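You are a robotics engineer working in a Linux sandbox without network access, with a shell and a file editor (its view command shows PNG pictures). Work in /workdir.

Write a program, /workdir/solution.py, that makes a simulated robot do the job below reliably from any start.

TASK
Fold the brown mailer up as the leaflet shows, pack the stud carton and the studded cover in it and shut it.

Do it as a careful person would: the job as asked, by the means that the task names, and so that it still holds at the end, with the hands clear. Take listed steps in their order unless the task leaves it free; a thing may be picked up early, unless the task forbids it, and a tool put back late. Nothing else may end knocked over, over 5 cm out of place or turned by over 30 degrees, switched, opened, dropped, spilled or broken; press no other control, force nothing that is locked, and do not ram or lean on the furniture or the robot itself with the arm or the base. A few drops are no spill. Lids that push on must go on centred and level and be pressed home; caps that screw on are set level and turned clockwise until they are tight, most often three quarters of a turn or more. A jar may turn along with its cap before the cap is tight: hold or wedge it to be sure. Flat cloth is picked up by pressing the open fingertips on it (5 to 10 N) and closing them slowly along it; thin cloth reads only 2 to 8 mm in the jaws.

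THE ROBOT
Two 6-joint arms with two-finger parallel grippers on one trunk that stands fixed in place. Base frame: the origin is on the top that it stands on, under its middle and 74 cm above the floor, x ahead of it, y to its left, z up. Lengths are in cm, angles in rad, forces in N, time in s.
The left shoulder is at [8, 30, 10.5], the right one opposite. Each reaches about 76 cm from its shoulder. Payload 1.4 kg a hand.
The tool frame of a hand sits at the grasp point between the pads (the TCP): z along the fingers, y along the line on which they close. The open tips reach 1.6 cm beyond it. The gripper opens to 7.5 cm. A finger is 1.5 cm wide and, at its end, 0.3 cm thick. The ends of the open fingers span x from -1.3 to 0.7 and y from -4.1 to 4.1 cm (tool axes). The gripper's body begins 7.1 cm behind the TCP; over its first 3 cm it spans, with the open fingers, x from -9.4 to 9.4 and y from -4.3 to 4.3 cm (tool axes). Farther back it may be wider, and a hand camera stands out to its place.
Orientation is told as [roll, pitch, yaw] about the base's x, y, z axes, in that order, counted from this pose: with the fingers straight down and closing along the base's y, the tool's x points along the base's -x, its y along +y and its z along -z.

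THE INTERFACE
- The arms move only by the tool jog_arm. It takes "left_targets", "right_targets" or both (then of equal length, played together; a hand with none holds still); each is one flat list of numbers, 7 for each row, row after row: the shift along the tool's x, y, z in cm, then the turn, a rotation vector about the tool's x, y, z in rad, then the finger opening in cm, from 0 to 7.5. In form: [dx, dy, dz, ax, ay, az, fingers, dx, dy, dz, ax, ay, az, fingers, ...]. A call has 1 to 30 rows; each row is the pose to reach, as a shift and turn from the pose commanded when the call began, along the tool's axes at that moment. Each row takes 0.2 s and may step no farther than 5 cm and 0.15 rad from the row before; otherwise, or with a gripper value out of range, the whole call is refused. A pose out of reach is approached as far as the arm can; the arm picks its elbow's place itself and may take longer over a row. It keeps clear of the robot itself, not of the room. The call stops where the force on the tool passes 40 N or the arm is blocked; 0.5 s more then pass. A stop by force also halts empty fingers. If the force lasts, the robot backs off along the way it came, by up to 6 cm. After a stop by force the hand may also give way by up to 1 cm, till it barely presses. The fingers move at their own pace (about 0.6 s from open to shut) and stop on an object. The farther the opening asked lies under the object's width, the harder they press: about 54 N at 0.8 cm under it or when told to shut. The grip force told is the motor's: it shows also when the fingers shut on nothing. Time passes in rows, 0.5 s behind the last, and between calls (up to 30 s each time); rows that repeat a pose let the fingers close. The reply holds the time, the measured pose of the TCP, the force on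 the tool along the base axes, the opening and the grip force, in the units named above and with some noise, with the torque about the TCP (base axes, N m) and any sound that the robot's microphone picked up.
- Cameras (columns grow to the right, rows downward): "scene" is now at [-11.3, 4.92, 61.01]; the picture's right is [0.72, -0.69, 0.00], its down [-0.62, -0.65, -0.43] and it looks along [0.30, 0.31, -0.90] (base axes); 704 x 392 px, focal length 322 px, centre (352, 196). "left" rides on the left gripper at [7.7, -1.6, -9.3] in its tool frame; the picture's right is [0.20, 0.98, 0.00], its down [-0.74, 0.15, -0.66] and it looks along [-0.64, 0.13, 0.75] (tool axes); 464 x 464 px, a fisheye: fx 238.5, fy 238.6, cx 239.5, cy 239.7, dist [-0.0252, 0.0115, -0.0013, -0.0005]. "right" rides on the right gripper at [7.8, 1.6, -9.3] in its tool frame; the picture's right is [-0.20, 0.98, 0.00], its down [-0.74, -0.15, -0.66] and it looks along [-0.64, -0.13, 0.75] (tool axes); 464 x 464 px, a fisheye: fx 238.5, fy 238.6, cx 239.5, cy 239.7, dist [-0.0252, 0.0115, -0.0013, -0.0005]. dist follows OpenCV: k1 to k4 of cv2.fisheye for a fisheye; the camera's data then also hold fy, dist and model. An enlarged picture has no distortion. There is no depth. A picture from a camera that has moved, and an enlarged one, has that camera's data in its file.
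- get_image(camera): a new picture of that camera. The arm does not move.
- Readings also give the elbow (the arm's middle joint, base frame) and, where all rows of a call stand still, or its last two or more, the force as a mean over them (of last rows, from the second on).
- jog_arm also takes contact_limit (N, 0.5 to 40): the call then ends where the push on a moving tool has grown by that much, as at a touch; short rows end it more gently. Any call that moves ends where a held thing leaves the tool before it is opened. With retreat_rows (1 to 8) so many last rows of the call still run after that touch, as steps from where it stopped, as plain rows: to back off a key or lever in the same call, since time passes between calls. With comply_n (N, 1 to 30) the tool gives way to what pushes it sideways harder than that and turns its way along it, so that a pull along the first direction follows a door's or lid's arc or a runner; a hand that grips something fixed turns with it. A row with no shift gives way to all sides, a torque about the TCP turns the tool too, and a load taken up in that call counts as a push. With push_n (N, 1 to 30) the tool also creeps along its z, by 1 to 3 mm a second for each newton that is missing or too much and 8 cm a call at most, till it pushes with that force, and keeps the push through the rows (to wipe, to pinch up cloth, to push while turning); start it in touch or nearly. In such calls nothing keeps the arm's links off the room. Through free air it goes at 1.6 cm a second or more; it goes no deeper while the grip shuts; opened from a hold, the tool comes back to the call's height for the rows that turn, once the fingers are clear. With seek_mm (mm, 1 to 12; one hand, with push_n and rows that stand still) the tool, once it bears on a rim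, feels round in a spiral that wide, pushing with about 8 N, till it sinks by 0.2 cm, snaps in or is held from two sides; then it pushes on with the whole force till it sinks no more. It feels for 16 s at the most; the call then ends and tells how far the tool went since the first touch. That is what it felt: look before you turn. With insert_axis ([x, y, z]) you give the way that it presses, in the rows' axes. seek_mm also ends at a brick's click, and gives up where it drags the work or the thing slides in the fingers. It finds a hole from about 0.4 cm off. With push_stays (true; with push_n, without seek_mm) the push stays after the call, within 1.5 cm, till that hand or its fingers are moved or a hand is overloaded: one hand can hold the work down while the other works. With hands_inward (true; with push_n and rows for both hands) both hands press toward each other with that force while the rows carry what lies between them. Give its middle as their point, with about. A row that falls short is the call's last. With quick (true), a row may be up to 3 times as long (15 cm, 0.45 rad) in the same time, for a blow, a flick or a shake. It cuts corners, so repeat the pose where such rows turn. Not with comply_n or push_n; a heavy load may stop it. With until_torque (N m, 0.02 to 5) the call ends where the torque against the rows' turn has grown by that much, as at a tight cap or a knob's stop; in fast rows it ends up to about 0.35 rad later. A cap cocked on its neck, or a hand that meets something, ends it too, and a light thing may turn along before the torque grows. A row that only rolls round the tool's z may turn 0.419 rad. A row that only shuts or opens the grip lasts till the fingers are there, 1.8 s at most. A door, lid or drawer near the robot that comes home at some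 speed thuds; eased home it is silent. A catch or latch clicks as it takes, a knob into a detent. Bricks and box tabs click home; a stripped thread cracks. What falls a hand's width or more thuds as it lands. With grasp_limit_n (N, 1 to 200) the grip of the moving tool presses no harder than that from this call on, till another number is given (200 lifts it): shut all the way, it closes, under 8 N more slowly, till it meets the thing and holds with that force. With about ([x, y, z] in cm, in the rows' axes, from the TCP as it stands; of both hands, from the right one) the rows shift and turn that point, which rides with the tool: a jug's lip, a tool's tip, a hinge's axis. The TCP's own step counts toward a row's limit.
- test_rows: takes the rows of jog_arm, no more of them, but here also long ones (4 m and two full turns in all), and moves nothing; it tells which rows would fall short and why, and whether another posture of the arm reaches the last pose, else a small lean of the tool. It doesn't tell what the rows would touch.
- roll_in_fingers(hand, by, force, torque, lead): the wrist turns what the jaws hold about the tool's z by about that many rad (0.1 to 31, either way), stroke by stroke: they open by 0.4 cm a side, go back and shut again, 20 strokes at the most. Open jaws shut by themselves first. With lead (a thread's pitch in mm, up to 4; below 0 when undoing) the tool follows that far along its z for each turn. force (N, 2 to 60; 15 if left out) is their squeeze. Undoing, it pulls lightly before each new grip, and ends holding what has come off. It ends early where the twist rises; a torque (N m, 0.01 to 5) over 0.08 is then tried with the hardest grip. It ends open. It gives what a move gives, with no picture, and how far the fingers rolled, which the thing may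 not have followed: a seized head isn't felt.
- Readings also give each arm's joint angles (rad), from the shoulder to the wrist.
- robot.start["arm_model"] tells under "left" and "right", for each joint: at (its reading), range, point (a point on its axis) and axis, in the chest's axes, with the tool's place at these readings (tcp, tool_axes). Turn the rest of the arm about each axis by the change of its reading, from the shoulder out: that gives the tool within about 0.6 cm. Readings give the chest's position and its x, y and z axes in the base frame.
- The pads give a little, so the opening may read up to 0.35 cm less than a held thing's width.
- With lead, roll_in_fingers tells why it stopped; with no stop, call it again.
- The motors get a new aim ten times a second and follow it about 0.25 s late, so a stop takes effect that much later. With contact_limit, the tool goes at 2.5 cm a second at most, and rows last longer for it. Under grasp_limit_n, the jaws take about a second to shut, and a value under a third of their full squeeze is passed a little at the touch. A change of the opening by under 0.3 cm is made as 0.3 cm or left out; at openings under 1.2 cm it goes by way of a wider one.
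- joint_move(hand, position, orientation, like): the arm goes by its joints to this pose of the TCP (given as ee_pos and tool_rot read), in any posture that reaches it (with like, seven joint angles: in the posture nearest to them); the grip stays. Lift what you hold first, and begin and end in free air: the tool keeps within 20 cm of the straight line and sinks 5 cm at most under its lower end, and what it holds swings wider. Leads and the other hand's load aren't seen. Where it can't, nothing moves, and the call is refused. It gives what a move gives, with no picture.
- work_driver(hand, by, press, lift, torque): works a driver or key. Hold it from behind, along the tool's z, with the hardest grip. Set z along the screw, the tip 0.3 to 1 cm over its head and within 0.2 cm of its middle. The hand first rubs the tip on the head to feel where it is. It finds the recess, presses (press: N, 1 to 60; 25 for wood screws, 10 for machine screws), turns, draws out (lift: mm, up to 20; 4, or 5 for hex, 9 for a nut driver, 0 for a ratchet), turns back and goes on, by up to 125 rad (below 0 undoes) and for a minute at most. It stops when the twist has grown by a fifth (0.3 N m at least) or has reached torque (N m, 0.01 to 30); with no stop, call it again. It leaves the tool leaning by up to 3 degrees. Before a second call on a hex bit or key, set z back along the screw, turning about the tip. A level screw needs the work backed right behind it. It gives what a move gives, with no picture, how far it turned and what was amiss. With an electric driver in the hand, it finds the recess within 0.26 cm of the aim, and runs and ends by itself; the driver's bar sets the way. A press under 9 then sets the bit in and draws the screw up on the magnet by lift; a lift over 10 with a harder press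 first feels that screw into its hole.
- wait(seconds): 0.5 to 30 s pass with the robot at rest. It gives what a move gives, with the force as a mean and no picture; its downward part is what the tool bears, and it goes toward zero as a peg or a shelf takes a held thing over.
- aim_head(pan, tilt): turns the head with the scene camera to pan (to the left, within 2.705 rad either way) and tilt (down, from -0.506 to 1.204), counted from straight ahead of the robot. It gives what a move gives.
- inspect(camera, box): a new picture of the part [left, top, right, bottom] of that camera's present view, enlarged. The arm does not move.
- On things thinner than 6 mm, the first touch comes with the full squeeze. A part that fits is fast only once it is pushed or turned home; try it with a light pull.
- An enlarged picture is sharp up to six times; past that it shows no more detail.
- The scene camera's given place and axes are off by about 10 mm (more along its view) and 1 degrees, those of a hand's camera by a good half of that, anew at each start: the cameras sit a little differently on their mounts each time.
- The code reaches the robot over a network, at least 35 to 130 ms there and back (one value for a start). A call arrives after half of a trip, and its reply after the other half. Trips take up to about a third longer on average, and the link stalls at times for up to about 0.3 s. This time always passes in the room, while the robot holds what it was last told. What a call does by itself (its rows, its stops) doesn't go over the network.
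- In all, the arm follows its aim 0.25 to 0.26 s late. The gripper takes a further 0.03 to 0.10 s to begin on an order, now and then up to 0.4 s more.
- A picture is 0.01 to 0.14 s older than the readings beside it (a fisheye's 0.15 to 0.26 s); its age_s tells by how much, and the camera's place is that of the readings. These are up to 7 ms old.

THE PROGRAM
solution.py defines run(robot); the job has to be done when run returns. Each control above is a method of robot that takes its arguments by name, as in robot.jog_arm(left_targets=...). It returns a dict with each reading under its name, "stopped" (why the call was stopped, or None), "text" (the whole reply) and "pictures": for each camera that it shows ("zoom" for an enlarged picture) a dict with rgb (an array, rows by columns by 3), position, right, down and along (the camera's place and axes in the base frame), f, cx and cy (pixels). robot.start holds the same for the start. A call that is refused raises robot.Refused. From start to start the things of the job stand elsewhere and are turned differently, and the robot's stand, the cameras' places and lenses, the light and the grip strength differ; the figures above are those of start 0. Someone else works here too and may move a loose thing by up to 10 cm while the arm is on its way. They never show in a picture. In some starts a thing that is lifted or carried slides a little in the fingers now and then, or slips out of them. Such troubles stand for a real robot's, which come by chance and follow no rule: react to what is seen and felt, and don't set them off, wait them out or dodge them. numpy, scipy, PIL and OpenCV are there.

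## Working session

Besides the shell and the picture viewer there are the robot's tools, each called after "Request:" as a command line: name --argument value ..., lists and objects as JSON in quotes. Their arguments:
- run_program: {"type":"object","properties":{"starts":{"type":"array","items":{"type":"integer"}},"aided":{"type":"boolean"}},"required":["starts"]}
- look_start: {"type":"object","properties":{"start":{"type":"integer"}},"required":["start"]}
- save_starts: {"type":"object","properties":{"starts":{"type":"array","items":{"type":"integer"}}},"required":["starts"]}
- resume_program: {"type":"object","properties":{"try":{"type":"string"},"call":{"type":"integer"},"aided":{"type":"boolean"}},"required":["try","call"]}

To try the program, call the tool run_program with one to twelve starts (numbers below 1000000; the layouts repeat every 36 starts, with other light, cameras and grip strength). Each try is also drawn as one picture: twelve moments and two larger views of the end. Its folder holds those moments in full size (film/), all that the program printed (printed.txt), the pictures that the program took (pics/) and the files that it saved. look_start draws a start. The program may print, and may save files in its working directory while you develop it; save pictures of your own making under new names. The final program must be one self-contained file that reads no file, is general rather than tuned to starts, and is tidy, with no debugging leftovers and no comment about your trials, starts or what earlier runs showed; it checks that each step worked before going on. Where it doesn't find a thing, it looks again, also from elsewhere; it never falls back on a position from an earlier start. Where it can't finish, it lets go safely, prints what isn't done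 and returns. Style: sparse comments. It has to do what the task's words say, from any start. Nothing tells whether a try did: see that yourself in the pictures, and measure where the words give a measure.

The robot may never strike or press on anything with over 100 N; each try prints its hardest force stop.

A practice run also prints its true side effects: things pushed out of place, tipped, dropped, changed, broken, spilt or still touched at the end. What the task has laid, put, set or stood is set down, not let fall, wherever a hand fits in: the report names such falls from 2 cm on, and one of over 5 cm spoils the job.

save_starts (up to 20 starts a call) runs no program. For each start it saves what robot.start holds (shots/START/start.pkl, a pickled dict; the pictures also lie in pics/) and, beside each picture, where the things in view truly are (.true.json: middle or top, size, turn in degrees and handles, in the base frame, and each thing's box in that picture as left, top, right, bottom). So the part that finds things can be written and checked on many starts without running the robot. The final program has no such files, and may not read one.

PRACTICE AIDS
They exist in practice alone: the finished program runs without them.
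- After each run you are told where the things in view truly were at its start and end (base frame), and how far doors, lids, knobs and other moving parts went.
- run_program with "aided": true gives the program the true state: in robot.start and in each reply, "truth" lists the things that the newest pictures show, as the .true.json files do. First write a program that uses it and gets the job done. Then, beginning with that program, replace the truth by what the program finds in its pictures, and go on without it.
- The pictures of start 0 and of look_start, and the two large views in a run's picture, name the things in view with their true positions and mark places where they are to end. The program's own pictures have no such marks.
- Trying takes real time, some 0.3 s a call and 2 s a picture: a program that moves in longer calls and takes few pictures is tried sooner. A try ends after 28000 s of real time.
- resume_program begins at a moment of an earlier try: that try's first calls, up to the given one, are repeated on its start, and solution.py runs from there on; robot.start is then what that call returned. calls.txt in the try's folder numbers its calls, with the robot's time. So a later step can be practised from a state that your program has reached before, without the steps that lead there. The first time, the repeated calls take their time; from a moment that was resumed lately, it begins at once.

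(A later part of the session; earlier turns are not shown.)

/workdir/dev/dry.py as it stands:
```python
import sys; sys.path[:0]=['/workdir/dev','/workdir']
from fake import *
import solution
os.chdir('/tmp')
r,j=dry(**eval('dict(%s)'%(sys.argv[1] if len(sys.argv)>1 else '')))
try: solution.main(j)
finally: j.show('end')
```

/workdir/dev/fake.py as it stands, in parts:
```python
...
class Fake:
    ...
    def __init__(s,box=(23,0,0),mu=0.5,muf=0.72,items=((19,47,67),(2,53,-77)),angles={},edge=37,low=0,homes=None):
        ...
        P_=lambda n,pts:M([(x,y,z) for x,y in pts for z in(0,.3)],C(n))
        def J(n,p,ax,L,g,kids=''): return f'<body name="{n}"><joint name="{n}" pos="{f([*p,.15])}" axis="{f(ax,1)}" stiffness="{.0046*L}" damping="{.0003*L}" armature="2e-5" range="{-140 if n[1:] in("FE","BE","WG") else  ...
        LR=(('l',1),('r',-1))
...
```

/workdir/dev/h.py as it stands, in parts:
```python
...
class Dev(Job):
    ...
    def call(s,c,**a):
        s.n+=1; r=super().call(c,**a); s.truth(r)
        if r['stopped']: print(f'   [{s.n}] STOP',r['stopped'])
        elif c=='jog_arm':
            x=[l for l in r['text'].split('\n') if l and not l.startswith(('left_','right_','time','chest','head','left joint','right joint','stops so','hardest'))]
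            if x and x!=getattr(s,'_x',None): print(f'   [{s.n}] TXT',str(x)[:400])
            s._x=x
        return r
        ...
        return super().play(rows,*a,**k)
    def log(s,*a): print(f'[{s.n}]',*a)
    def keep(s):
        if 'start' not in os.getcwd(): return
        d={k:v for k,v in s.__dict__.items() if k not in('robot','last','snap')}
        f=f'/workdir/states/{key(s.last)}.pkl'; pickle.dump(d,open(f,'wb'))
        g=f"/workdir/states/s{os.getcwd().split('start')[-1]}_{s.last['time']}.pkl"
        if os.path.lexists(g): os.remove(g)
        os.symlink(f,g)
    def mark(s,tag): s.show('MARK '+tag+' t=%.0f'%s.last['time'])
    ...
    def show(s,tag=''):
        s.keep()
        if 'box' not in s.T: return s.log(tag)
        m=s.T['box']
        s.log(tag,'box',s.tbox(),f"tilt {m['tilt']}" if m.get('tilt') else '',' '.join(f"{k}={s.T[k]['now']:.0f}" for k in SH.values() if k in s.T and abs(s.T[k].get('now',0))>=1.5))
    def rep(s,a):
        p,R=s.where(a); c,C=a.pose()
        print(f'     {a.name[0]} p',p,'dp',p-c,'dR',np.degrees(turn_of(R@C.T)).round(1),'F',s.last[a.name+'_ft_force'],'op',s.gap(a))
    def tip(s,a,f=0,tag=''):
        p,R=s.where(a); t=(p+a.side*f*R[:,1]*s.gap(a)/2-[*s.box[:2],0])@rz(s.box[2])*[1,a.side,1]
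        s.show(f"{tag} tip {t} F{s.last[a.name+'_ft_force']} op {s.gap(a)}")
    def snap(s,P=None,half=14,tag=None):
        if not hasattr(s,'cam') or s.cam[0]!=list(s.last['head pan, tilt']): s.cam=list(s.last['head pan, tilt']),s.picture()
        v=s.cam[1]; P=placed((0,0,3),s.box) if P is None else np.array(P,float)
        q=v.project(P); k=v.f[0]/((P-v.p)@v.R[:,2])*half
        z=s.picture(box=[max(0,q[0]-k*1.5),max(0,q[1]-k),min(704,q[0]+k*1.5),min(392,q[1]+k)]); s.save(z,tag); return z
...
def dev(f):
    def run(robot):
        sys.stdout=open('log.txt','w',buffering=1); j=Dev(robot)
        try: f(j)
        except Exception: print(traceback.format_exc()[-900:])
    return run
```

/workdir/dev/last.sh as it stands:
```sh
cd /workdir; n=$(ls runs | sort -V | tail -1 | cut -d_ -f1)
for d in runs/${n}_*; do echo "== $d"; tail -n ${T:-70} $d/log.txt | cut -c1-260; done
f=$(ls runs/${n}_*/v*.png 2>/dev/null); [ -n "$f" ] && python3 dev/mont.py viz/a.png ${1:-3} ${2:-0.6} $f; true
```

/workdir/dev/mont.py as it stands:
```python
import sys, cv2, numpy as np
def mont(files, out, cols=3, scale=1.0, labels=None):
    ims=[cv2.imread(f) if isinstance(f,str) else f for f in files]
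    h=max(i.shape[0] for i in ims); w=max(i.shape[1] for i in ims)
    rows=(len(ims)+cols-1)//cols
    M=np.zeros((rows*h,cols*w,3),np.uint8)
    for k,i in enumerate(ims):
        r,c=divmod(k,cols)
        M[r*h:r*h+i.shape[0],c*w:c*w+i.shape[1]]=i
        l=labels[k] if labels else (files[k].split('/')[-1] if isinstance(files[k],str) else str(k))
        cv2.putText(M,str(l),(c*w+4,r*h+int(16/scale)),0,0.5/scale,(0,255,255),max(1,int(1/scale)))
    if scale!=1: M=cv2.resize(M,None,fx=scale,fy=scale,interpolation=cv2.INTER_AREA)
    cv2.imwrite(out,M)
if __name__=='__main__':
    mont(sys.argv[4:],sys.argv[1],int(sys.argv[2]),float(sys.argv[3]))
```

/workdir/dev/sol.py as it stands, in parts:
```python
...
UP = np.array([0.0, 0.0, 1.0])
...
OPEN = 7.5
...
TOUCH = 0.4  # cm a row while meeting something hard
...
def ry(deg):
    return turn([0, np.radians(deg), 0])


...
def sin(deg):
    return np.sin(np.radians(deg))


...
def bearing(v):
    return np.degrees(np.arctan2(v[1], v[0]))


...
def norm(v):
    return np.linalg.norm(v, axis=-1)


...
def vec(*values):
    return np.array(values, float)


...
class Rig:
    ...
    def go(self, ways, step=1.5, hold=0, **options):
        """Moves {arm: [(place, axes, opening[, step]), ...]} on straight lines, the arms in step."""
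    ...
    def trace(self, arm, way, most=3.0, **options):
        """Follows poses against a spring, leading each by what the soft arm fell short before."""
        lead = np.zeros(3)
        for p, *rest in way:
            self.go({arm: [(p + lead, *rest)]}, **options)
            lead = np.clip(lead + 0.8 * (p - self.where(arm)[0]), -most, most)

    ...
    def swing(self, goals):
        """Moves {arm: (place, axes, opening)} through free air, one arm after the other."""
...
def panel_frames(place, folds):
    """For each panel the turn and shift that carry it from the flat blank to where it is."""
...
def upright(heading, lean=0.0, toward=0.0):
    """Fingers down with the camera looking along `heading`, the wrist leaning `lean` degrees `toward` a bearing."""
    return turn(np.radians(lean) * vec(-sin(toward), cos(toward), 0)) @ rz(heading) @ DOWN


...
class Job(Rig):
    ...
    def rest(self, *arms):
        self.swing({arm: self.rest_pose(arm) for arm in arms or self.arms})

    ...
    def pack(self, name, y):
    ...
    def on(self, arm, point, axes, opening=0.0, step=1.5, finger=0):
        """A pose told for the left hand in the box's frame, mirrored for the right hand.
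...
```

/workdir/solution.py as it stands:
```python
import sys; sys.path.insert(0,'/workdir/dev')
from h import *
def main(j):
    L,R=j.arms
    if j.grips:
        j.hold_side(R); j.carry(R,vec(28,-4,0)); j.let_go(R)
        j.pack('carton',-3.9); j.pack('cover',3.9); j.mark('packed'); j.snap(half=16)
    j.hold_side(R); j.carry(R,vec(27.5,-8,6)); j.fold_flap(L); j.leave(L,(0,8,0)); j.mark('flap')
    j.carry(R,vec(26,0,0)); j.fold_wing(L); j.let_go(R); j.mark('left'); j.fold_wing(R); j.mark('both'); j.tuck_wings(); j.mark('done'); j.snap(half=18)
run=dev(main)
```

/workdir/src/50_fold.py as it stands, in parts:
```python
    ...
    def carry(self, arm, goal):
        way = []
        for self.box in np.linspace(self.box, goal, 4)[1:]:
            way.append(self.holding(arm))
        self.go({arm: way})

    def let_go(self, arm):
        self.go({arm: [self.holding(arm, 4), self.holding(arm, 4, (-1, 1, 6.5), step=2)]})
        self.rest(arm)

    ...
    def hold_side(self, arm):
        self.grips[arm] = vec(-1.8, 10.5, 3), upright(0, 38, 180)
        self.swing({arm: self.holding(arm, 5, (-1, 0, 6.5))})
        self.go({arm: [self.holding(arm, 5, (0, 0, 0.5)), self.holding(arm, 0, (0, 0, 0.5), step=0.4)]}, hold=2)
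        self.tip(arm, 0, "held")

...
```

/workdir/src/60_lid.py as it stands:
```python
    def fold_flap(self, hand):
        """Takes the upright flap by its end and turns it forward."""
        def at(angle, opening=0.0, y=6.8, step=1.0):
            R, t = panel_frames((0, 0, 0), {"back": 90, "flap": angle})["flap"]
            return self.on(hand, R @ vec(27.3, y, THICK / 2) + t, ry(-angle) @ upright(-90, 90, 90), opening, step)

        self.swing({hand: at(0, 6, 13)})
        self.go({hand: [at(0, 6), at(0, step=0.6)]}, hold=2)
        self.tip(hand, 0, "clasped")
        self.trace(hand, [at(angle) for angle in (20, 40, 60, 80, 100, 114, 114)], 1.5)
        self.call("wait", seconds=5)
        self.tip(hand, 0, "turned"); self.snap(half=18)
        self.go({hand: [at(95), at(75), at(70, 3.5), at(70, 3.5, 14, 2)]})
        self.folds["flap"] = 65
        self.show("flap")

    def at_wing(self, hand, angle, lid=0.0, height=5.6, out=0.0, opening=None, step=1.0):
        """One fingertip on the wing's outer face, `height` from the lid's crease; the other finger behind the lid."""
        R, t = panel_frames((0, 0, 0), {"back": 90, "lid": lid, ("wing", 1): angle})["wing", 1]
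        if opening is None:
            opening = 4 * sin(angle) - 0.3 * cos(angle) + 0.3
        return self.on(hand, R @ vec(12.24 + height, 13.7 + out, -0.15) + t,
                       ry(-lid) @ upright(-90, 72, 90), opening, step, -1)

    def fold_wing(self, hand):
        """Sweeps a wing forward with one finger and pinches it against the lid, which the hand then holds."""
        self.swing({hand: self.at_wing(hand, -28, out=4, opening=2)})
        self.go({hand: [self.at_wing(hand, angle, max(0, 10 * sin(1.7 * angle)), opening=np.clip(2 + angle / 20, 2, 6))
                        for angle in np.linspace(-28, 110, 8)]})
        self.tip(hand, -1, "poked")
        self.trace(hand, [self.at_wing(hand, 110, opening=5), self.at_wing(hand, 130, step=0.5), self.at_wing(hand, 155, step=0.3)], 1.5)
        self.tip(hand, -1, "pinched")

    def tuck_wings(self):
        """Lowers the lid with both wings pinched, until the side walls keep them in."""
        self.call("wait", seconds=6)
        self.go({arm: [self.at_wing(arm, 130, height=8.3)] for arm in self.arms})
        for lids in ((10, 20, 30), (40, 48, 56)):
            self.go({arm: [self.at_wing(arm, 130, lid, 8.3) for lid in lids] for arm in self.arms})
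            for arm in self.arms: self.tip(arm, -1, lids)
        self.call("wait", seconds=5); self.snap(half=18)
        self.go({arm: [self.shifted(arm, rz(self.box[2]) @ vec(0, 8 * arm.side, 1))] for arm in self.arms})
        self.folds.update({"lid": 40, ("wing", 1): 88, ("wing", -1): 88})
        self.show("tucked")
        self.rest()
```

```bash
cd /workdir; sed -i 's/vec(-1.8, 10.5, 3), upright(0, 38, 180)/vec(-2, 10.5, 3.6), upright(0, 44, 180)/' src/50_fold.py; sed -i 's/j.leave(L,(0,8,0))/j.rest(L)/' solution.py; python3 dev/dry.py "box=(28,-4,0),edge=38,angles=TRAY,items=((28.3,-7.9,0,.3),(28.3,-.1,0,.3))" 2>&1| sed 's/lFE.*rIW=[0-9]*//' | grep -v '\^\^' | tail -40
```

```text
[2] t=7.0 held tip [-1.95 10.47  4.  ] F[0, 0, 0] op 0.84 box [28.  -3.9  0.2]  FW=85 BW=85 
        hits r.f0/rIW:21.1 r.f1/rOW:20.8
[5] t=17.1 clasped tip [ 6.27  6.64 21.4 ] F[0, 0, 0] op 0.16 box [27.4 -8.1  6.2]  FW=84 BW=88  LID=2
        hits r.f1/rOW:41.7 r.f0/rIW:40.9 r.f1'/rOW:7.0 r.f0'/rIW:4.5 l.f0/FLAP:8.9 l.f1/FLAP:6.8
[13] t=30.4 turned tip [ 3.07  6.73 16.93] F[0, 0, 0] op 0.23 box [27.6 -8.   5.8]  FW=84 BW=84  LID=12 FLAP=109
        hits l.f0/FLAP:11.9 l.f1/FLAP:10.8 r.f1/rOW:28.7 r.f1'/rOW:6.3 r.f0/rIW:33.6 r.f0'/rIW:1.9
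[14] t=33.7 flap box [27.3 -8.   6.4]  FW=84 BW=84  LID=3 FLAP=64
        hits l.f0/FLAP:10.7 l.f1/FLAP:12.2 r.f1/rOW:32.3 r.f1'/rOW:7.1 r.f0/rIW:26.6 r.f0'/rIW:1.1
[16] t=41.5 flap box [27.3 -8.   6.3]  FW=84 BW=84  LID=3 FLAP=64
        hits r.f1/rOW:40.9 r.f1'/rOW:7.4 r.f0/rIW:42.1 r.f0'/rIW:5.4
[19] t=53.0 poked tip [ 2.44  8.74 11.69] F[0, 0, 0] op 6.0 box [25.9 -0.2 -0.8]  FW=84 BW=86  LID=8 lWG=107 FLAP=64
        hits r.f1/rOW:41.7 r.f1'/rOW:7.5 r.f0/rIW:40.8 r.f0'/rIW:5.1 l.f1/lWG:3.4 r.palm/FLAP:0.1
[22] t=56.3 pinched tip [ 4.16  6.39 11.72] F[0, 0, 0] op 2.53 box [25.9 -0.7 -1. ]  FW=84 BW=86  LID=5 lWG=141 FLAP=64
        hits l.f1/lWG:17.9 r.f1/rOW:38.5 r.f0/rIW:36.0 r.f0'/rIW:2.3 r.f1'/rOW:1.8 l.f0/LID:14.5 l.f0/lWG:1.4 l.f0'/LID:0.6
[24] t=61.5 left box [25.8 -1.8  0.8]  FW=84 BW=85  LID=5 lWG=138 FLAP=64
        hits l.f0/LID:12.3 l.f0'/LID:1.5 l.f0/lWG:0.6 l.f1/lWG:15.2 r.f1/rOW:18.1 r.f1'/rOW:0.5 r.f0/rIW:7.9 r.f0'/rIW:1.0
[26] t=70.7 poked tip [ 2.18  8.74 11.63] F[0, 0, 0] op 6.01 box [25.9 -1.5 -5.6]  FW=84 BW=89  LID=5 lWG=139 rWG=139 FLAP=64
        hits l.f0/LID:3.2 l.f1/lWG:4.9 r.f0'/rWG:0.8 r.f0/rWG:2.7
[29] t=74.0 pinched tip [ 3.86  6.51 12.19] F[0, 0, 0] op 3.18 box [26.2 -1.3 -0.8] tilt 2 FW=84 BW=83  LID=7 lWG=141 rWG=144 FLAP=65
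        hits l.f0/LID:8.1 l.f1/lWG:10.3 r.f0/rWG:45.2 r.f0''/FLAP:5.4 r.f1/LID:23.5 r.f1'/LID:11.8 r.f1''/LID:8.5
[29] t=74.0 both box [26.2 -1.3 -0.8] tilt 2 FW=84 BW=83  LID=7 lWG=141 rWG=144 FLAP=65
[32] t=82.8 (10, 20, 30) tip [-0.77  7.39 11.79] F[0, 0, 0] op 3.56 box [25.7 -3.1 -2.2] tilt 8 FW=84 BW=91  LID=22 lWG=99 rWG=140 FLAP=64
        hits l.f0/LID:8.6 r.f1/LID:23.4 r.f1'/LID:7.2 r.f1''/LID:3.8 l.f1/lWG:10.8 r.f0/rWG:44.8 r.f0''/FLAP:6.4 l.f0'/LID:1.9
[32] t=82.8 (10, 20, 30) tip [-0.79  7.44 11.66] F[0, 0, 0] op 3.58 box [25.7 -3.1 -2.2] tilt 8 FW=84 BW=91  LID=22 lWG=99 rWG=140 FLAP=64
[32] t=82.8 end box [25.7 -3.1 -2.2] tilt 8 FW=84 BW=91  LID=22 lWG=99 rWG=140 FLAP=64
Traceback (most recent call last):
  File "/workdir/dev/dry.py", line 6, in <module>
    try: solution.main(j)
  File "/workdir/solution.py", line 9, in main
    j.carry(R,vec(26,0,0)); j.fold_wing(L); j.let_go(R); j.mark('left'); j.fold_wing(R); j.mark('both'); j.tuck_wings(); j.mark('done'); j.snap(half=18)
  File "/workdir/dev/sol.py", line 1130, in tuck_wings
    self.go({arm: [self.at_wing(arm, 130, lid, 8.3) for lid in lids] for arm in self.arms})
  File "/workdir/dev/sol.py", line 249, in go
    rows[arm] += zip(arm.line(q, goal, count), np.linspace(opening, goal[2], count + 1)[1:])
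  File "/workdir/dev/sol.py", line 173, in line
    raise Failed(f"the {self.name} arm cannot reach {np.round(goal[0], 1)}")
sol.Failed: the left arm cannot reach [24.4  7.4  9.7]
```

```bash
cd /workdir; cp solution.py dev/s_lid.py; cat > solution.py <<'E'
import sys; sys.path.insert(0,'/workdir/dev')
from h import *
def main(j):
    L,R=j.arms
    def at(y,op,step=1.): return j.on(L,(6.4,y,12),upright(-90,85,90),op,step,1)
    for t,op in((0,1.4),(10,1.4),(30,0.9)):
        j.go({L:[at(6.3,op,.3)]},hold=3); j.tip(L,1,f'{op} {j.last["left_finger_force"]}')
        if t: j.call('wait',seconds=t)
        for o in (3,4.5,6,7.5): j.go({L:[at(6.3,o,.3)]},hold=2); j.tip(L,1,'open')
        j.call('wait',seconds=10); j.show('later')
        j.go({L:[at(12,7.5),at(12,4.4),at(8,4.2),at(6.3,3.4)]})
run=dev(main)
E
```

```text
(no output)
```

Request:
resume_program --try "055_start13" --call 281 --aided true

```text
start 13: the program ran to its end; ended at 804 s after 23 calls; force stops 0; side effects: spares box front is still touched; spares box left dust is still touched; spares box flap is still touched; picture: runs/057_start13/film.png
truly, at the start (base frame, cm): brown mailer middle [21.8, 1.4, 0.2], turned 79.0 degrees; stud carton middle [9.1, 60.9, 1.0], turned -2.0 degrees; brown mailer inside top [21.4, 1.5, 0.3], turned 79.0 degrees; studded cover middle [19.3, 36.6, 0.9], turned -129.0 degrees; brown mailer left front ear middle [28.2, -13.3, 0.2], turned to -0.0 degrees (shut 90.0, open 0.0); brown mailer left inner wall middle [17.9, -18.8, 0.2], turned to 0.0 degrees (shut 90.0, open 0.0); brown mailer left wall top middle [18.6, -15.6, 0.2], turned to 0.0 degrees (shut 90.0, open 0.0); brown mailer left outer wall middle [19.2, -12.2, 0.2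], turned to 0.0 degrees (shut 90.0, open 0.0); brown mailer front wall middle [30.8, -0.3, 0.2], turned to 0.0 degrees (shut 90.0, open 0.0); brown mailer left back ear middle [10.4, -9.9, 0.2], turned to 0.0 degrees (shut 90.0, open 0.0); brown mailer right inner wall middle [25.6, 21.7, 0.2], turned to 0.0 degrees (shut 90.0, open 0.0); brown mailer back wall middle [12.7, 3.1, 0.2], turned to -0.0 degrees (shut 90.0, open 0.0); brown mailer right front ear middle [33.2, 12.7, 0.2], turned to -0.0 degrees (shut 90.0, open 0.0); brown mailer right wall top middle [25.0, 18.4, 0.2], turned to 0.0 degrees (shut 90.0, open 0.0)
truly, at the end (base frame, cm): brown mailer middle [27.6, -8.2, 0.2], turned -84.0 degrees; stud carton middle [9.1, 60.9, 1.0], turned -2.0 degrees; brown mailer inside top [28.0, -8.2, 0.3], turned -84.0 degrees; studded cover middle [19.3, 36.6, 0.9], turned -129.0 degrees; brown mailer left lid wing middle [31.4, 0.2, 12.4], turned to 139.2 degrees (shut 90.0, open 0.0); brown mailer right inner wall middle [28.7, -18.3, 3.3], turned to 97.1 degrees (shut 90.0, open 0.0); brown mailer right wall top middle [28.8, -18.7, 6.3], turned to 82.2 degrees (shut 90.0, open 0.0); brown mailer front wall middle [21.5, -8.9, 3.2], turned to 89.4 degrees (shut 90.0, open 0.0); brown mailer right outer wall middle [28.8, -19.0, 3.2], turned to 89.6 degrees (shut 90.0, open 0.0); brown mailer left wall top middle [26.5, 2.2, 6.3], turned to 78.9 degrees (shut 90.0, open 0.0); brown mailer lid middle [33.7, -7.5, 12.3], turned to -0.5 degrees (shut 90.0, open 0.0); brown mailer left inner wall middle [26.5, 1.9, 3.4], turned to 100.3 degrees (shut 90.0, open 0.0); brown mailer left outer wall middle [26.4, 2.6, 3.2], turned to 89.6 degrees (shut 90.0, open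 0.0); brown mailer tuck flap middle [31.3, -7.8, 19.4], turned to 64.8 degrees (shut 90.0, open 0.0); brown mailer back wall middle [33.7, -7.5, 3.2], turned to 90.3 degrees (shut 90.0, open 0.0); brown mailer right lid wing middle [35.0, -19.4, 12.4], turned to 0.3 degrees (shut 90.0, open 0.0)
truly, parts that move: brown mailer left front ear turns from 90 (shut) to 0 (open) degrees: -0 at the start, -0 to -0 on the way, -0 at the end; brown mailer left inner wall turns from 90 (shut) to 0 (open) degrees: 0 at the start, 0 to 100.4 on the way, 100.3 at the end; brown mailer left wall top turns from 90 (shut) to 0 (open) degrees: 0 at the start, 0 to 78.9 on the way, 78.9 at the end; brown mailer left outer wall turns from 90 (shut) to 0 (open) degrees: 0 at the start, 0 to 89.7 on the way, 89.6 at the end; brown mailer front wall turns from 90 (shut) to 0 (open) degrees: 0 at the start, 0 to 89.5 on the way, 89.4 at the end; brown mailer left back ear turns from 90 (shut) to 0 (open) degrees: 0 at the start, 0 to 0 on the way, 0 at the end; brown mailer right inner wall turns from 90 (shut) to 0 (open) degrees: 0 at the start, 0 to 97.2 on the way, 97.1 at the end; brown mailer back wall turns from 90 (shut) to 0 (open) degrees: -0 at the start, -0 to 90.8 on the way, 90.3 at the end
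```

```bash
cd /workdir; sh dev/last.sh 4 0.55 | sed 's/lFE.*rIW=[0-9]*//; s/tip.*op/op/'
```

```text
== runs/057_start13
[282] 1.4 0.9 op 1.34 box [27.7 -8.3  6. ]  FW=89 BW=91  lWG=164 FLAP=64
[283] open op 3.0 box [27.7 -8.3  6. ]  FW=89 BW=91  lWG=145 FLAP=64
[284] open op 4.49 box [27.7 -8.3  6. ]  FW=89 BW=91  lWG=132 FLAP=64
[285] open op 6.0 box [27.7 -8.3  6. ]  FW=89 BW=91  lWG=96 FLAP=64
[286] open op 7.49 box [27.7 -8.3  6. ]  FW=89 BW=91  lWG=96 FLAP=64
[287] later box [27.7 -8.3  6. ]  FW=89 BW=91  lWG=96 FLAP=64
[289] 1.4 0.6 op 1.27 box [27.6 -8.3  7. ]  FW=89 BW=91  lWG=165 FLAP=64
[291] open op 3.0 box [27.7 -8.3  6. ]  FW=89 BW=91  lWG=144 FLAP=64
[292] open op 4.49 box [27.7 -8.3  6. ]  FW=89 BW=91  lWG=133 FLAP=64
[293] open op 6.0 box [27.7 -8.3  6. ]  FW=89 BW=91  lWG=99 FLAP=64
[294] open op 7.49 box [27.6 -8.3  6. ]  FW=89 BW=91  lWG=99 FLAP=64
[295] later box [27.6 -8.3  6. ]  FW=89 BW=91  lWG=99 FLAP=64
[297] 0.9 0.9 op 1.2 box [27.6 -8.2  7. ]  FW=90 BW=91  lWG=169 FLAP=65
[299] open op 2.95 box [27.6 -8.2  6. ]  FW=89 BW=90  lWG=143 FLAP=65
[300] open op 4.46 box [27.6 -8.2  6. ]  FW=89 BW=90  lWG=128 FLAP=65
[301] open op 5.95 box [27.6 -8.2  6. ]  FW=89 BW=90  lWG=103 FLAP=65
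[302] open op 7.46 box [27.6 -8.2  6. ]  FW=89 BW=90  lWG=103 FLAP=65
[303] later box [27.6 -8.2  6. ]  FW=89 BW=90  lWG=103 FLAP=65
```

```bash
cd /workdir; python3 - <<'E'
s=open('src/60_lid.py').read()
s=s[:s.index('    def at_wing(')]+'''    def fold_wing(self, hand):
        """Sweeps a wing forward with one finger and pinches it against the lid, so that it springs back square."""
        def at(angle, opening, out=0.0, step=1.0):
            folds = {"back": 90, "lid": max(0, 10 * sin(1.7 * angle)), ("wing", 1): angle}
            R, t = panel_frames((0, 0, 0), folds)["wing", 1]
            return self.on(hand, R @ vec(17.8, 13.7 + out, -0.15) + t, upright(-90, 83, 90), opening, step, -1)

        self.swing({hand: at(-28, 2, 4)})
        self.go({hand: [at(angle, np.clip(2 + angle / 20, 2, 6)) for angle in np.linspace(-28, 110, 8)]})
        self.tip(hand, -1, "poked")
        self.trace(hand, [at(110, 5), at(130, 3.7, step=0.5), at(150, 2.4, step=0.3), at(150, 2.3)], 1.5)
        self.call("wait", seconds=6)
        self.tip(hand, -1, "pinched")
        self.go({hand: [self.on(hand, (3.2, y, 11.8), upright(-90, 83, 90), OPEN) for y in (7, 13)]})
        self.folds["wing", hand.side] = 90
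        self.show("wing")

    def shut_lid(self, hand):
        """Lowers the lid with one finger while the other keeps the flap bent in, and presses it home."""
        def at(lid, flap, on_lid, on_flap, up=0.0, step=0.7):
            frames = panel_frames((0, 0, 0), {"back": 90, "lid": lid, "flap": flap})
            a, b = (frames[name][0] @ vec(24.26 + x, 1, -0.1) + frames[name][1]
                    for name, x in (("lid", -on_lid), ("flap", on_flap)))
            axes = ry(-bearing((a - b)[::2])) @ upright(-90, 35, 90)
            return self.on(hand, (a + b) / 2 + up * UP, axes, norm(a - b), step)

        def astride(x, z, opening, step=1.0):
            return self.on(hand, (x, 1, z), upright(-90, 35, 90), opening, step, 1)

        self.swing({hand: astride(7.5, 23, 5.5)})
        self.go({hand: [astride(7.3, 18, 5.7)]})
        self.tip(hand, 1, "poke")
        for keys in [[(15, 100, 2.5, 4), (30, 105, 3.3, 4)], [(45, 110, 4, 3.8)], [(57, 116, 4.5, 3.5)], [(65, 116, 4.5, 3.2)], [(73, 106, 4.5, 2.2)]]:
            self.go({hand: [at(*key) for key in keys]})
            self.tip(hand, -1, keys); self.rep(hand)
        self.snap(half=16)
        self.go({hand: [astride(-1.5, 8, 6.5), astride(-3.5, 6, 6.5, TOUCH)]})
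        self.call("wait", seconds=6)
        self.tip(hand, 1, "pressed")
        self.go({hand: [astride(-3.5, 12, 6.5)]})
        self.folds.update(lid=90, flap=90)
        self.rest(hand)
'''
s=s.replace("(20, 40, 60, 80, 100, 114, 114)","(25, 50, 75, 95, 112)")
open('src/60_lid.py','w').write(s)
s=open('dev/fake.py').read()
s=s.replace('''else low} 140" solreflimit''','''else low} {175 if n[1:] in("WG","LAP") else 140}" solreflimit''')
open('dev/fake.py','w').write(s)
E
sed -i 's/vec(-2, 10.5, 3.6), upright(0, 44, 180)/vec(-2.1, 10.5, 3.7), upright(0, 47, 180)/' src/50_fold.py
cat > solution.py <<'E'
import sys; sys.path.insert(0,'/workdir/dev')
from h import *
def main(j):
    L,R=j.arms
    if j.grips:
        j.hold_side(R); j.carry(R,vec(28,-4,0)); j.let_go(R)
        j.pack('carton',-3.9); j.pack('cover',3.9); j.mark('packed'); j.snap(half=16)
    j.hold_side(L); j.carry(L,vec(28,6,-6)); j.fold_wing(R); j.rest(R); j.let_go(L); j.mark('right')
    j.hold_side(R); j.carry(R,vec(28,-6,6)); j.fold_flap(L); j.fold_wing(L); j.let_go(R); j.mark('left'); j.snap(half=18)
    j.shut_lid(L); j.mark('done'); j.snap(half=18)
run=dev(main)
E
python3 dev/dry.py "box=(28,-4,0),edge=38,angles=TRAY,items=((28.3,-7.9,0,.3),(28.3,-.1,0,.3))" 2>&1| sed 's/lFE.*rIW=[0-9]*//; s/[lr].f[01].\?\/[lr][IO]W:[0-9.]*//g' | grep -v '\^\^' | tail -50
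```

```text
[2] t=7.4 held tip [-2.06 10.47  4.08] F[0, 0, 0] op 0.84 box [28.  -4.1 -0.1]  FW=86 BW=86 
        hits  
[5] t=19.3 poked tip [ 2.39  8.71 11.71] F[0, 0, 0] op 6.0 box [28.2  6.4 -5.4]  FW=84 BW=89  LID=11 rWG=105
        hits     r.f0/rWG:2.4
[10] t=29.1 pinched tip [ 3.86  6.22 11.87] F[0, 0, 0] op 2.33 box [28.   6.3 -5.9]  FW=84 BW=88  LID=5 rWG=149
        hits r.f0/rWG:3.0     r.f1/LID:2.1
[11] t=30.8 wing box [27.9  6.  -6.2]  FW=84 BW=84  LID=7 rWG=88
        hits r.f1/LID:1.3 r.f0/rWG:1.6    
[14] t=40.1 right box [27.8  6.  -6.2]  FW=84 BW=84  LID=7 rWG=88
        hits    
[16] t=47.5 held tip [-2.02 10.51  4.09] F[0, 0, 0] op 0.81 box [27.8  6.  -5.8]  FW=84 BW=84  LID=7 rWG=88
        hits  
[19] t=59.4 clasped tip [ 6.28  6.65 21.43] F[0, 0, 0] op 0.26 box [27.7 -6.1  6.2]  FW=84 BW=85  LID=5 rWG=88
        hits     l.f0/FLAP:8.9 l.f1/FLAP:8.3
[25] t=71.3 turned tip [ 3.44  7.01 17.03] F[0, 0, 0] op 0.23 box [27.8 -5.9  6.2]  FW=84 BW=84  LID=8 rWG=88 FLAP=111
        hits l.f0/FLAP:11.1 l.f1/FLAP:12.0    
[26] t=74.4 flap box [27.7 -6.   6.3]  FW=84 BW=84  LID=7 rWG=88 FLAP=65
        hits l.f0/FLAP:7.1 l.f1/FLAP:10.9    
[28] t=82.0 poked tip [ 2.35  8.66 11.75] F[0, 0, 0] op 6.0 box [27.9 -6.3  5.6]  FW=84 BW=84  LID=8 lWG=104 rWG=88 FLAP=65
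        hits     l.f1/lWG:2.8 r.f0''/rWG:0.9
[33] t=91.8 pinched tip [ 3.94  6.23 11.9 ] F[0, 0, 0] op 2.32 box [27.7 -6.2  6.2]  FW=84 BW=87  LID=4 lWG=150 rWG=88 FLAP=65
        hits l.f1/lWG:2.7     l.f0/LID:2.2
[34] t=93.5 wing box [27.7 -6.   6.2]  FW=84 BW=84  LID=7 lWG=88 rWG=88 FLAP=65
        hits l.f1/lWG:1.1     l.f0/LID:0.5
[36] t=98.5 left box [27.7 -6.   6.2]  FW=84 BW=84  LID=7 lWG=88 rWG=88 FLAP=65
        hits    
[38] t=103.3 poke tip [ 7.22  0.97 18.28] F[0, 0, 0] op 5.7 box [27.7 -6.   6.2]  FW=84 BW=84  LID=9 lWG=88 rWG=88 FLAP=91
        hits l.f1/FLAP:0.9
[39] t=105.8 [(15, 100, 2.5, 4), (30, 105, 3.3, 4)] tip [-3.15  0.89 14.29] F[0, 0, 0] op 4.88 box [27.7 -6.   6.2]  FW=84 BW=84  LID=39 lWG=88 rWG=88 FLAP=95
        hits l.f1/FLAP:1.2 l.f0/LID:1.1
     l p [27.2  -5.19 14.24] dp [-0.27 -0.14  0.28] dR [-0.5  0.3 -0.2] F [0, 0, 0] op 4.88
[40] t=107.1 [(45, 110, 4, 3.8)] tip [-4.55  0.8  11.79] F[0, 0, 0] op 4.9 box [27.8 -6.   6.2]  FW=84 BW=84  LID=53 lWG=88 rWG=88 FLAP=96
        hits l.f1/FLAP:1.3 l.f0/LID:1.3
     l p [25.81 -5.44 12.12] dp [-0.34 -0.25  0.37] dR [-0.8  0.3 -0.4] F [0, 0, 0] op 4.9
[41] t=108.2 [(57, 116, 4.5, 3.5)] tip [-5.09  0.72  9.73] F[0, 0, 0] op 4.75 box [27.9 -6.   6.3]  FW=84 BW=84  LID=65 lWG=88 rWG=88 FLAP=97
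        hits l.f0/LID:1.7 l.f1/FLAP:1.5
     l p [25.15 -5.59 10.32] dp [-0.44 -0.34  0.37] dR [-0.9  0.4 -0.5] F [0, 0, 0] op 4.75
[42] t=109.1 [(65, 116, 4.5, 3.2)] tip [-5.33  0.71  8.43] F[0, 0, 0] op 4.66 box [28.  -6.   6.3]  FW=84 BW=84  LID=72 lWG=88 rWG=88 FLAP=96
        hits l.f0/LID:1.9 l.f1/FLAP:1.6
     l p [24.82 -5.63  9.19] dp [-0.34 -0.34  0.31] dR [-0.8  0.3 -0.6] F [0, 0, 0] op 4.66
[43] t=110.0 [(73, 106, 4.5, 2.2)] tip [-5.55  0.63  8.15] F[0, 0, 0] op 4.81 box [28.1 -6.   6.3]  FW=84 BW=84  LID=77 lWG=88 rWG=88 FLAP=89
        hits l.f0/LID:1.7 l.f1/FLAP:1.6
     l p [24.74 -5.7   8.73] dp [ 0.12 -0.35  0.61] dR [-1.  -0.6 -0.2] F [0, 0, 0] op 4.81
[45] t=118.7 pressed tip [-2.61  0.17  7.65] F[0, 0, 0] op 6.51 box [27.8 -6.2  6.4]  FW=84 BW=91  LID=82 lWG=88 rWG=88 FLAP=95
        hits l.f0/LID:4.6
[47] t=124.9 done box [27.8 -6.2  6.4]  FW=84 BW=89  LID=82 lWG=88 rWG=88 FLAP=94
        hits l.f0/LID:3.9
[47] t=124.9 end box [27.8 -6.2  6.4]  FW=84 BW=89  LID=82 lWG=88 rWG=88 FLAP=94
```

```bash
cd /workdir; python3 - <<'E'
s=open('src/60_lid.py').read()
i=s.index('        for keys in [[(15');k=s.index('        self.snap(half=16)')
s=s[:i]+'''        self.trace(hand, [at(15, 100, 2.5, 4), at(30, 105, 3.3, 4), at(45, 112, 4, 3.8), at(54, 120, 4.5, 3.6),
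                          at(60, 120, 4.5, 3.4), at(66, 118, 4.5, 3.2), at(73, 106, 4.5, 2.2)], 1.5)
'''+s[k:]
open('src/60_lid.py','w').write(s)
s=open('dev/h.py').read()
s=s.replace("    def log(s,*a)",'''    def go(s,w,*a,**k):
        super().go(w,*a,**k)
        if getattr(s,'verbose',0): s.tip(list(w)[0],s.verbose if s.verbose!=2 else 0,'.')
    def log(s,*a)''').replace("('robot','last','snap')","('robot','last','snap','verbose')")
open('dev/h.py','w').write(s)
E
sed -i 's/    j.shut_lid(L)/    j.verbose=-1; j.shut_lid(L)/' solution.py
```

```text
(no output)
```

Request:
resume_program --try "056_start13" --call 301 --aided true

```text
start 13: the program ran to its end; ended at 817 s after 85 calls; force stops 0; side effects: none; picture: runs/058_start13/film.png
truly, at the start (base frame, cm): brown mailer middle [21.8, 1.4, 0.2], turned 79.0 degrees; stud carton middle [9.1, 60.9, 1.0], turned -2.0 degrees; brown mailer inside top [21.4, 1.5, 0.3], turned 79.0 degrees; studded cover middle [19.3, 36.6, 0.9], turned -129.0 degrees; brown mailer left front ear middle [28.2, -13.3, 0.2], turned to -0.0 degrees (shut 90.0, open 0.0); brown mailer left inner wall middle [17.9, -18.8, 0.2], turned to 0.0 degrees (shut 90.0, open 0.0); brown mailer left wall top middle [18.6, -15.6, 0.2], turned to 0.0 degrees (shut 90.0, open 0.0); brown mailer left outer wall middle [19.2, -12.2, 0.2], turned to 0.0 degrees (shut 90.0, open 0.0); brown mailer front wall middle [30.8, -0.3, 0.2], turned to 0.0 degrees (shut 90.0, open 0.0); brown mailer left back ear middle [10.4, -9.9, 0.2], turned to 0.0 degrees (shut 90.0, open 0.0); brown mailer right inner wall middle [25.6, 21.7, 0.2], turned to 0.0 degrees (shut 90.0, open 0.0); brown mailer back wall middle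 [12.7, 3.1, 0.2], turned to -0.0 degrees (shut 90.0, open 0.0); brown mailer right front ear middle [33.2, 12.7, 0.2], turned to -0.0 degrees (shut 90.0, open 0.0); brown mailer right wall top middle [25.0, 18.4, 0.2], turned to 0.0 degrees (shut 90.0, open 0.0)
truly, at the end (base frame, cm): brown mailer middle [28.5, -3.5, 0.2], turned -90.0 degrees; stud carton middle [28.7, -7.8, 1.3], turned -180.0 degrees; brown mailer inside top [28.9, -3.5, 0.3], turned -90.0 degrees; studded cover middle [28.4, -0.2, 1.2], turned 0.0 degrees
truly, parts that move: brown mailer left front ear turns from 90 (shut) to 0 (open) degrees: -0 at the start, -0 to 89.5 on the way, 89.5 at the end; brown mailer left inner wall turns from 90 (shut) to 0 (open) degrees: 0 at the start, 0 to 101.3 on the way, 100.3 at the end; brown mailer left wall top turns from 90 (shut) to 0 (open) degrees: 0 at the start, 0 to 79.1 on the way, 78.9 at the end; brown mailer left outer wall turns from 90 (shut) to 0 (open) degrees: 0 at the start, 0 to 89.7 on the way, 89.6 at the end; brown mailer front wall turns from 90 (shut) to 0 (open) degrees: 0 at the start, 0 to 89.3 on the way, 89.3 at the end; brown mailer left back ear turns from 90 (shut) to 0 (open) degrees: 0 at the start, 0 to 0 on the way, 0 at the end; brown mailer right inner wall turns from 90 (shut) to 0 (open) degrees: 0 at the start, 0 to 98.2 on the way, 97.2 at the end; brown mailer back wall turns from 90 (shut) to 0 (open) degrees: -0 at the start, -0 to 89.2 on the way, 89.2 at the end
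```

```bash
cd /workdir; sh dev/last.sh 3 0.55 | sed 's/lFE.*rIW=[0-9]*//'
```

```text
== runs/058_start13
nearest state /workdir/states/s13_683.1.pkl 683.9
[303] held tip [-2.34 10.65  3.17] F[-1.1, 0.2, 1.1] op 0.89 box [27.4  7.2  8. ]  FW=89 BW=89 
[309] carton 0.9552910923957825 [  8.84  60.86 179.  ] err -0.3 -0.0 1
[312] hand carton 0.909756064414978 [ 8.22 61.14 -1.  ] err -0.9 0.2 1
     l p [ 8.59 61.3   0.35] dp [-0.06  0.11  0.07] dR [ 0.3  0.1 -0. ] F [0.8, 1.4, 3.0] op 4.94
[316] 22.5
     l p [28.58 -7.88  0.89] dp [0.2  0.12 0.78] dR [-0.6 -1.1  0.3] F [-0.7, -0.4, 4.7] op 4.94
[328] carton 0.9063827395439148 [28.96 -7.68  1.  ] err 0.3 0.1 1
[331] cover 0.8074992299079895 [ 30.24  36.74 315.  ] err -0.4 -0.1 0
[334] hand cover 0.7241225242614746 [ 30.22  37.1  315.  ] err -0.4 0.3 0
     l p [30.48 36.99  0.14] dp [ 0.   -0.02 -0.04] dR [ 0.  -0.2 -0.2] F [0.2, 0.2, 2.3] op 5.35
[338] 21.3
     l p [28.45 -0.16  0.43] dp [-0.08  0.14  0.33] dR [-0.  -0.4  0.2] F [-1.3, 0.6, 3.9] op 5.33
[349] cover 0.7011559009552002 [28.42 -0.1   0.  ] err 0.0 0.1 0
[352] cover 0.6860542297363281 [28.5  -0.18  0.  ] err 0.1 0.0 0
[355] cover 0.6953217387199402 [28.42 -0.04  0.  ] err 0.0 0.2 0
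[358] cover 0.6962206959724426 [28.42 -0.1   0.  ] err 0.0 0.1 0
[361] cover 0.6867138743400574 [28.52 -0.18  0.  ] err 0.1 0.0 0
[364] cover 0.6931027173995972 [28.42  0.04  0.  ] err 0.0 0.2 0
[369] cover 0.6813971996307373 [28.34 -0.1   0.  ] err -0.1 0.1 0
[372] cover 0.6795375347137451 [28.5  -0.18  0.  ] err 0.1 0.0 0
[375] cover 0.6869052052497864 [28.44  0.04  0.  ] err 0.0 0.2 0
[380] cover 0.7007641792297363 [28.42 -0.1   0.  ] err 0.0 0.1 0
[383] cover 0.6867045164108276 [28.52 -0.18  0.  ] err 0.1 0.0 0
[386] cover 0.6948846578598022 [28.42 -0.04  0.  ] err 0.0 0.2 0
Traceback (most recent call last):
  File "/workdir/dev/h.py", line 89, in run
    try: f(j)
         ~^^^
  File "solution.py", line 7, in main
    j.pack('carton',-3.9); j.pack('cover',3.9); j.mark('packed'); j.snap(half=16)
                           ~~~~~~^^^^^^^^^^^^^
  File "/workdir/dev/sol.py", line 875, in pack
    self.locate_thing(name)
    ~~~~~~~~~~~~~~~~~^^^^^^
  File "/workdir/dev/sol.py", line 751, in locate_thing
    raise Failed(f"the {name} was not found")
sol.Failed: the cover was not found
```

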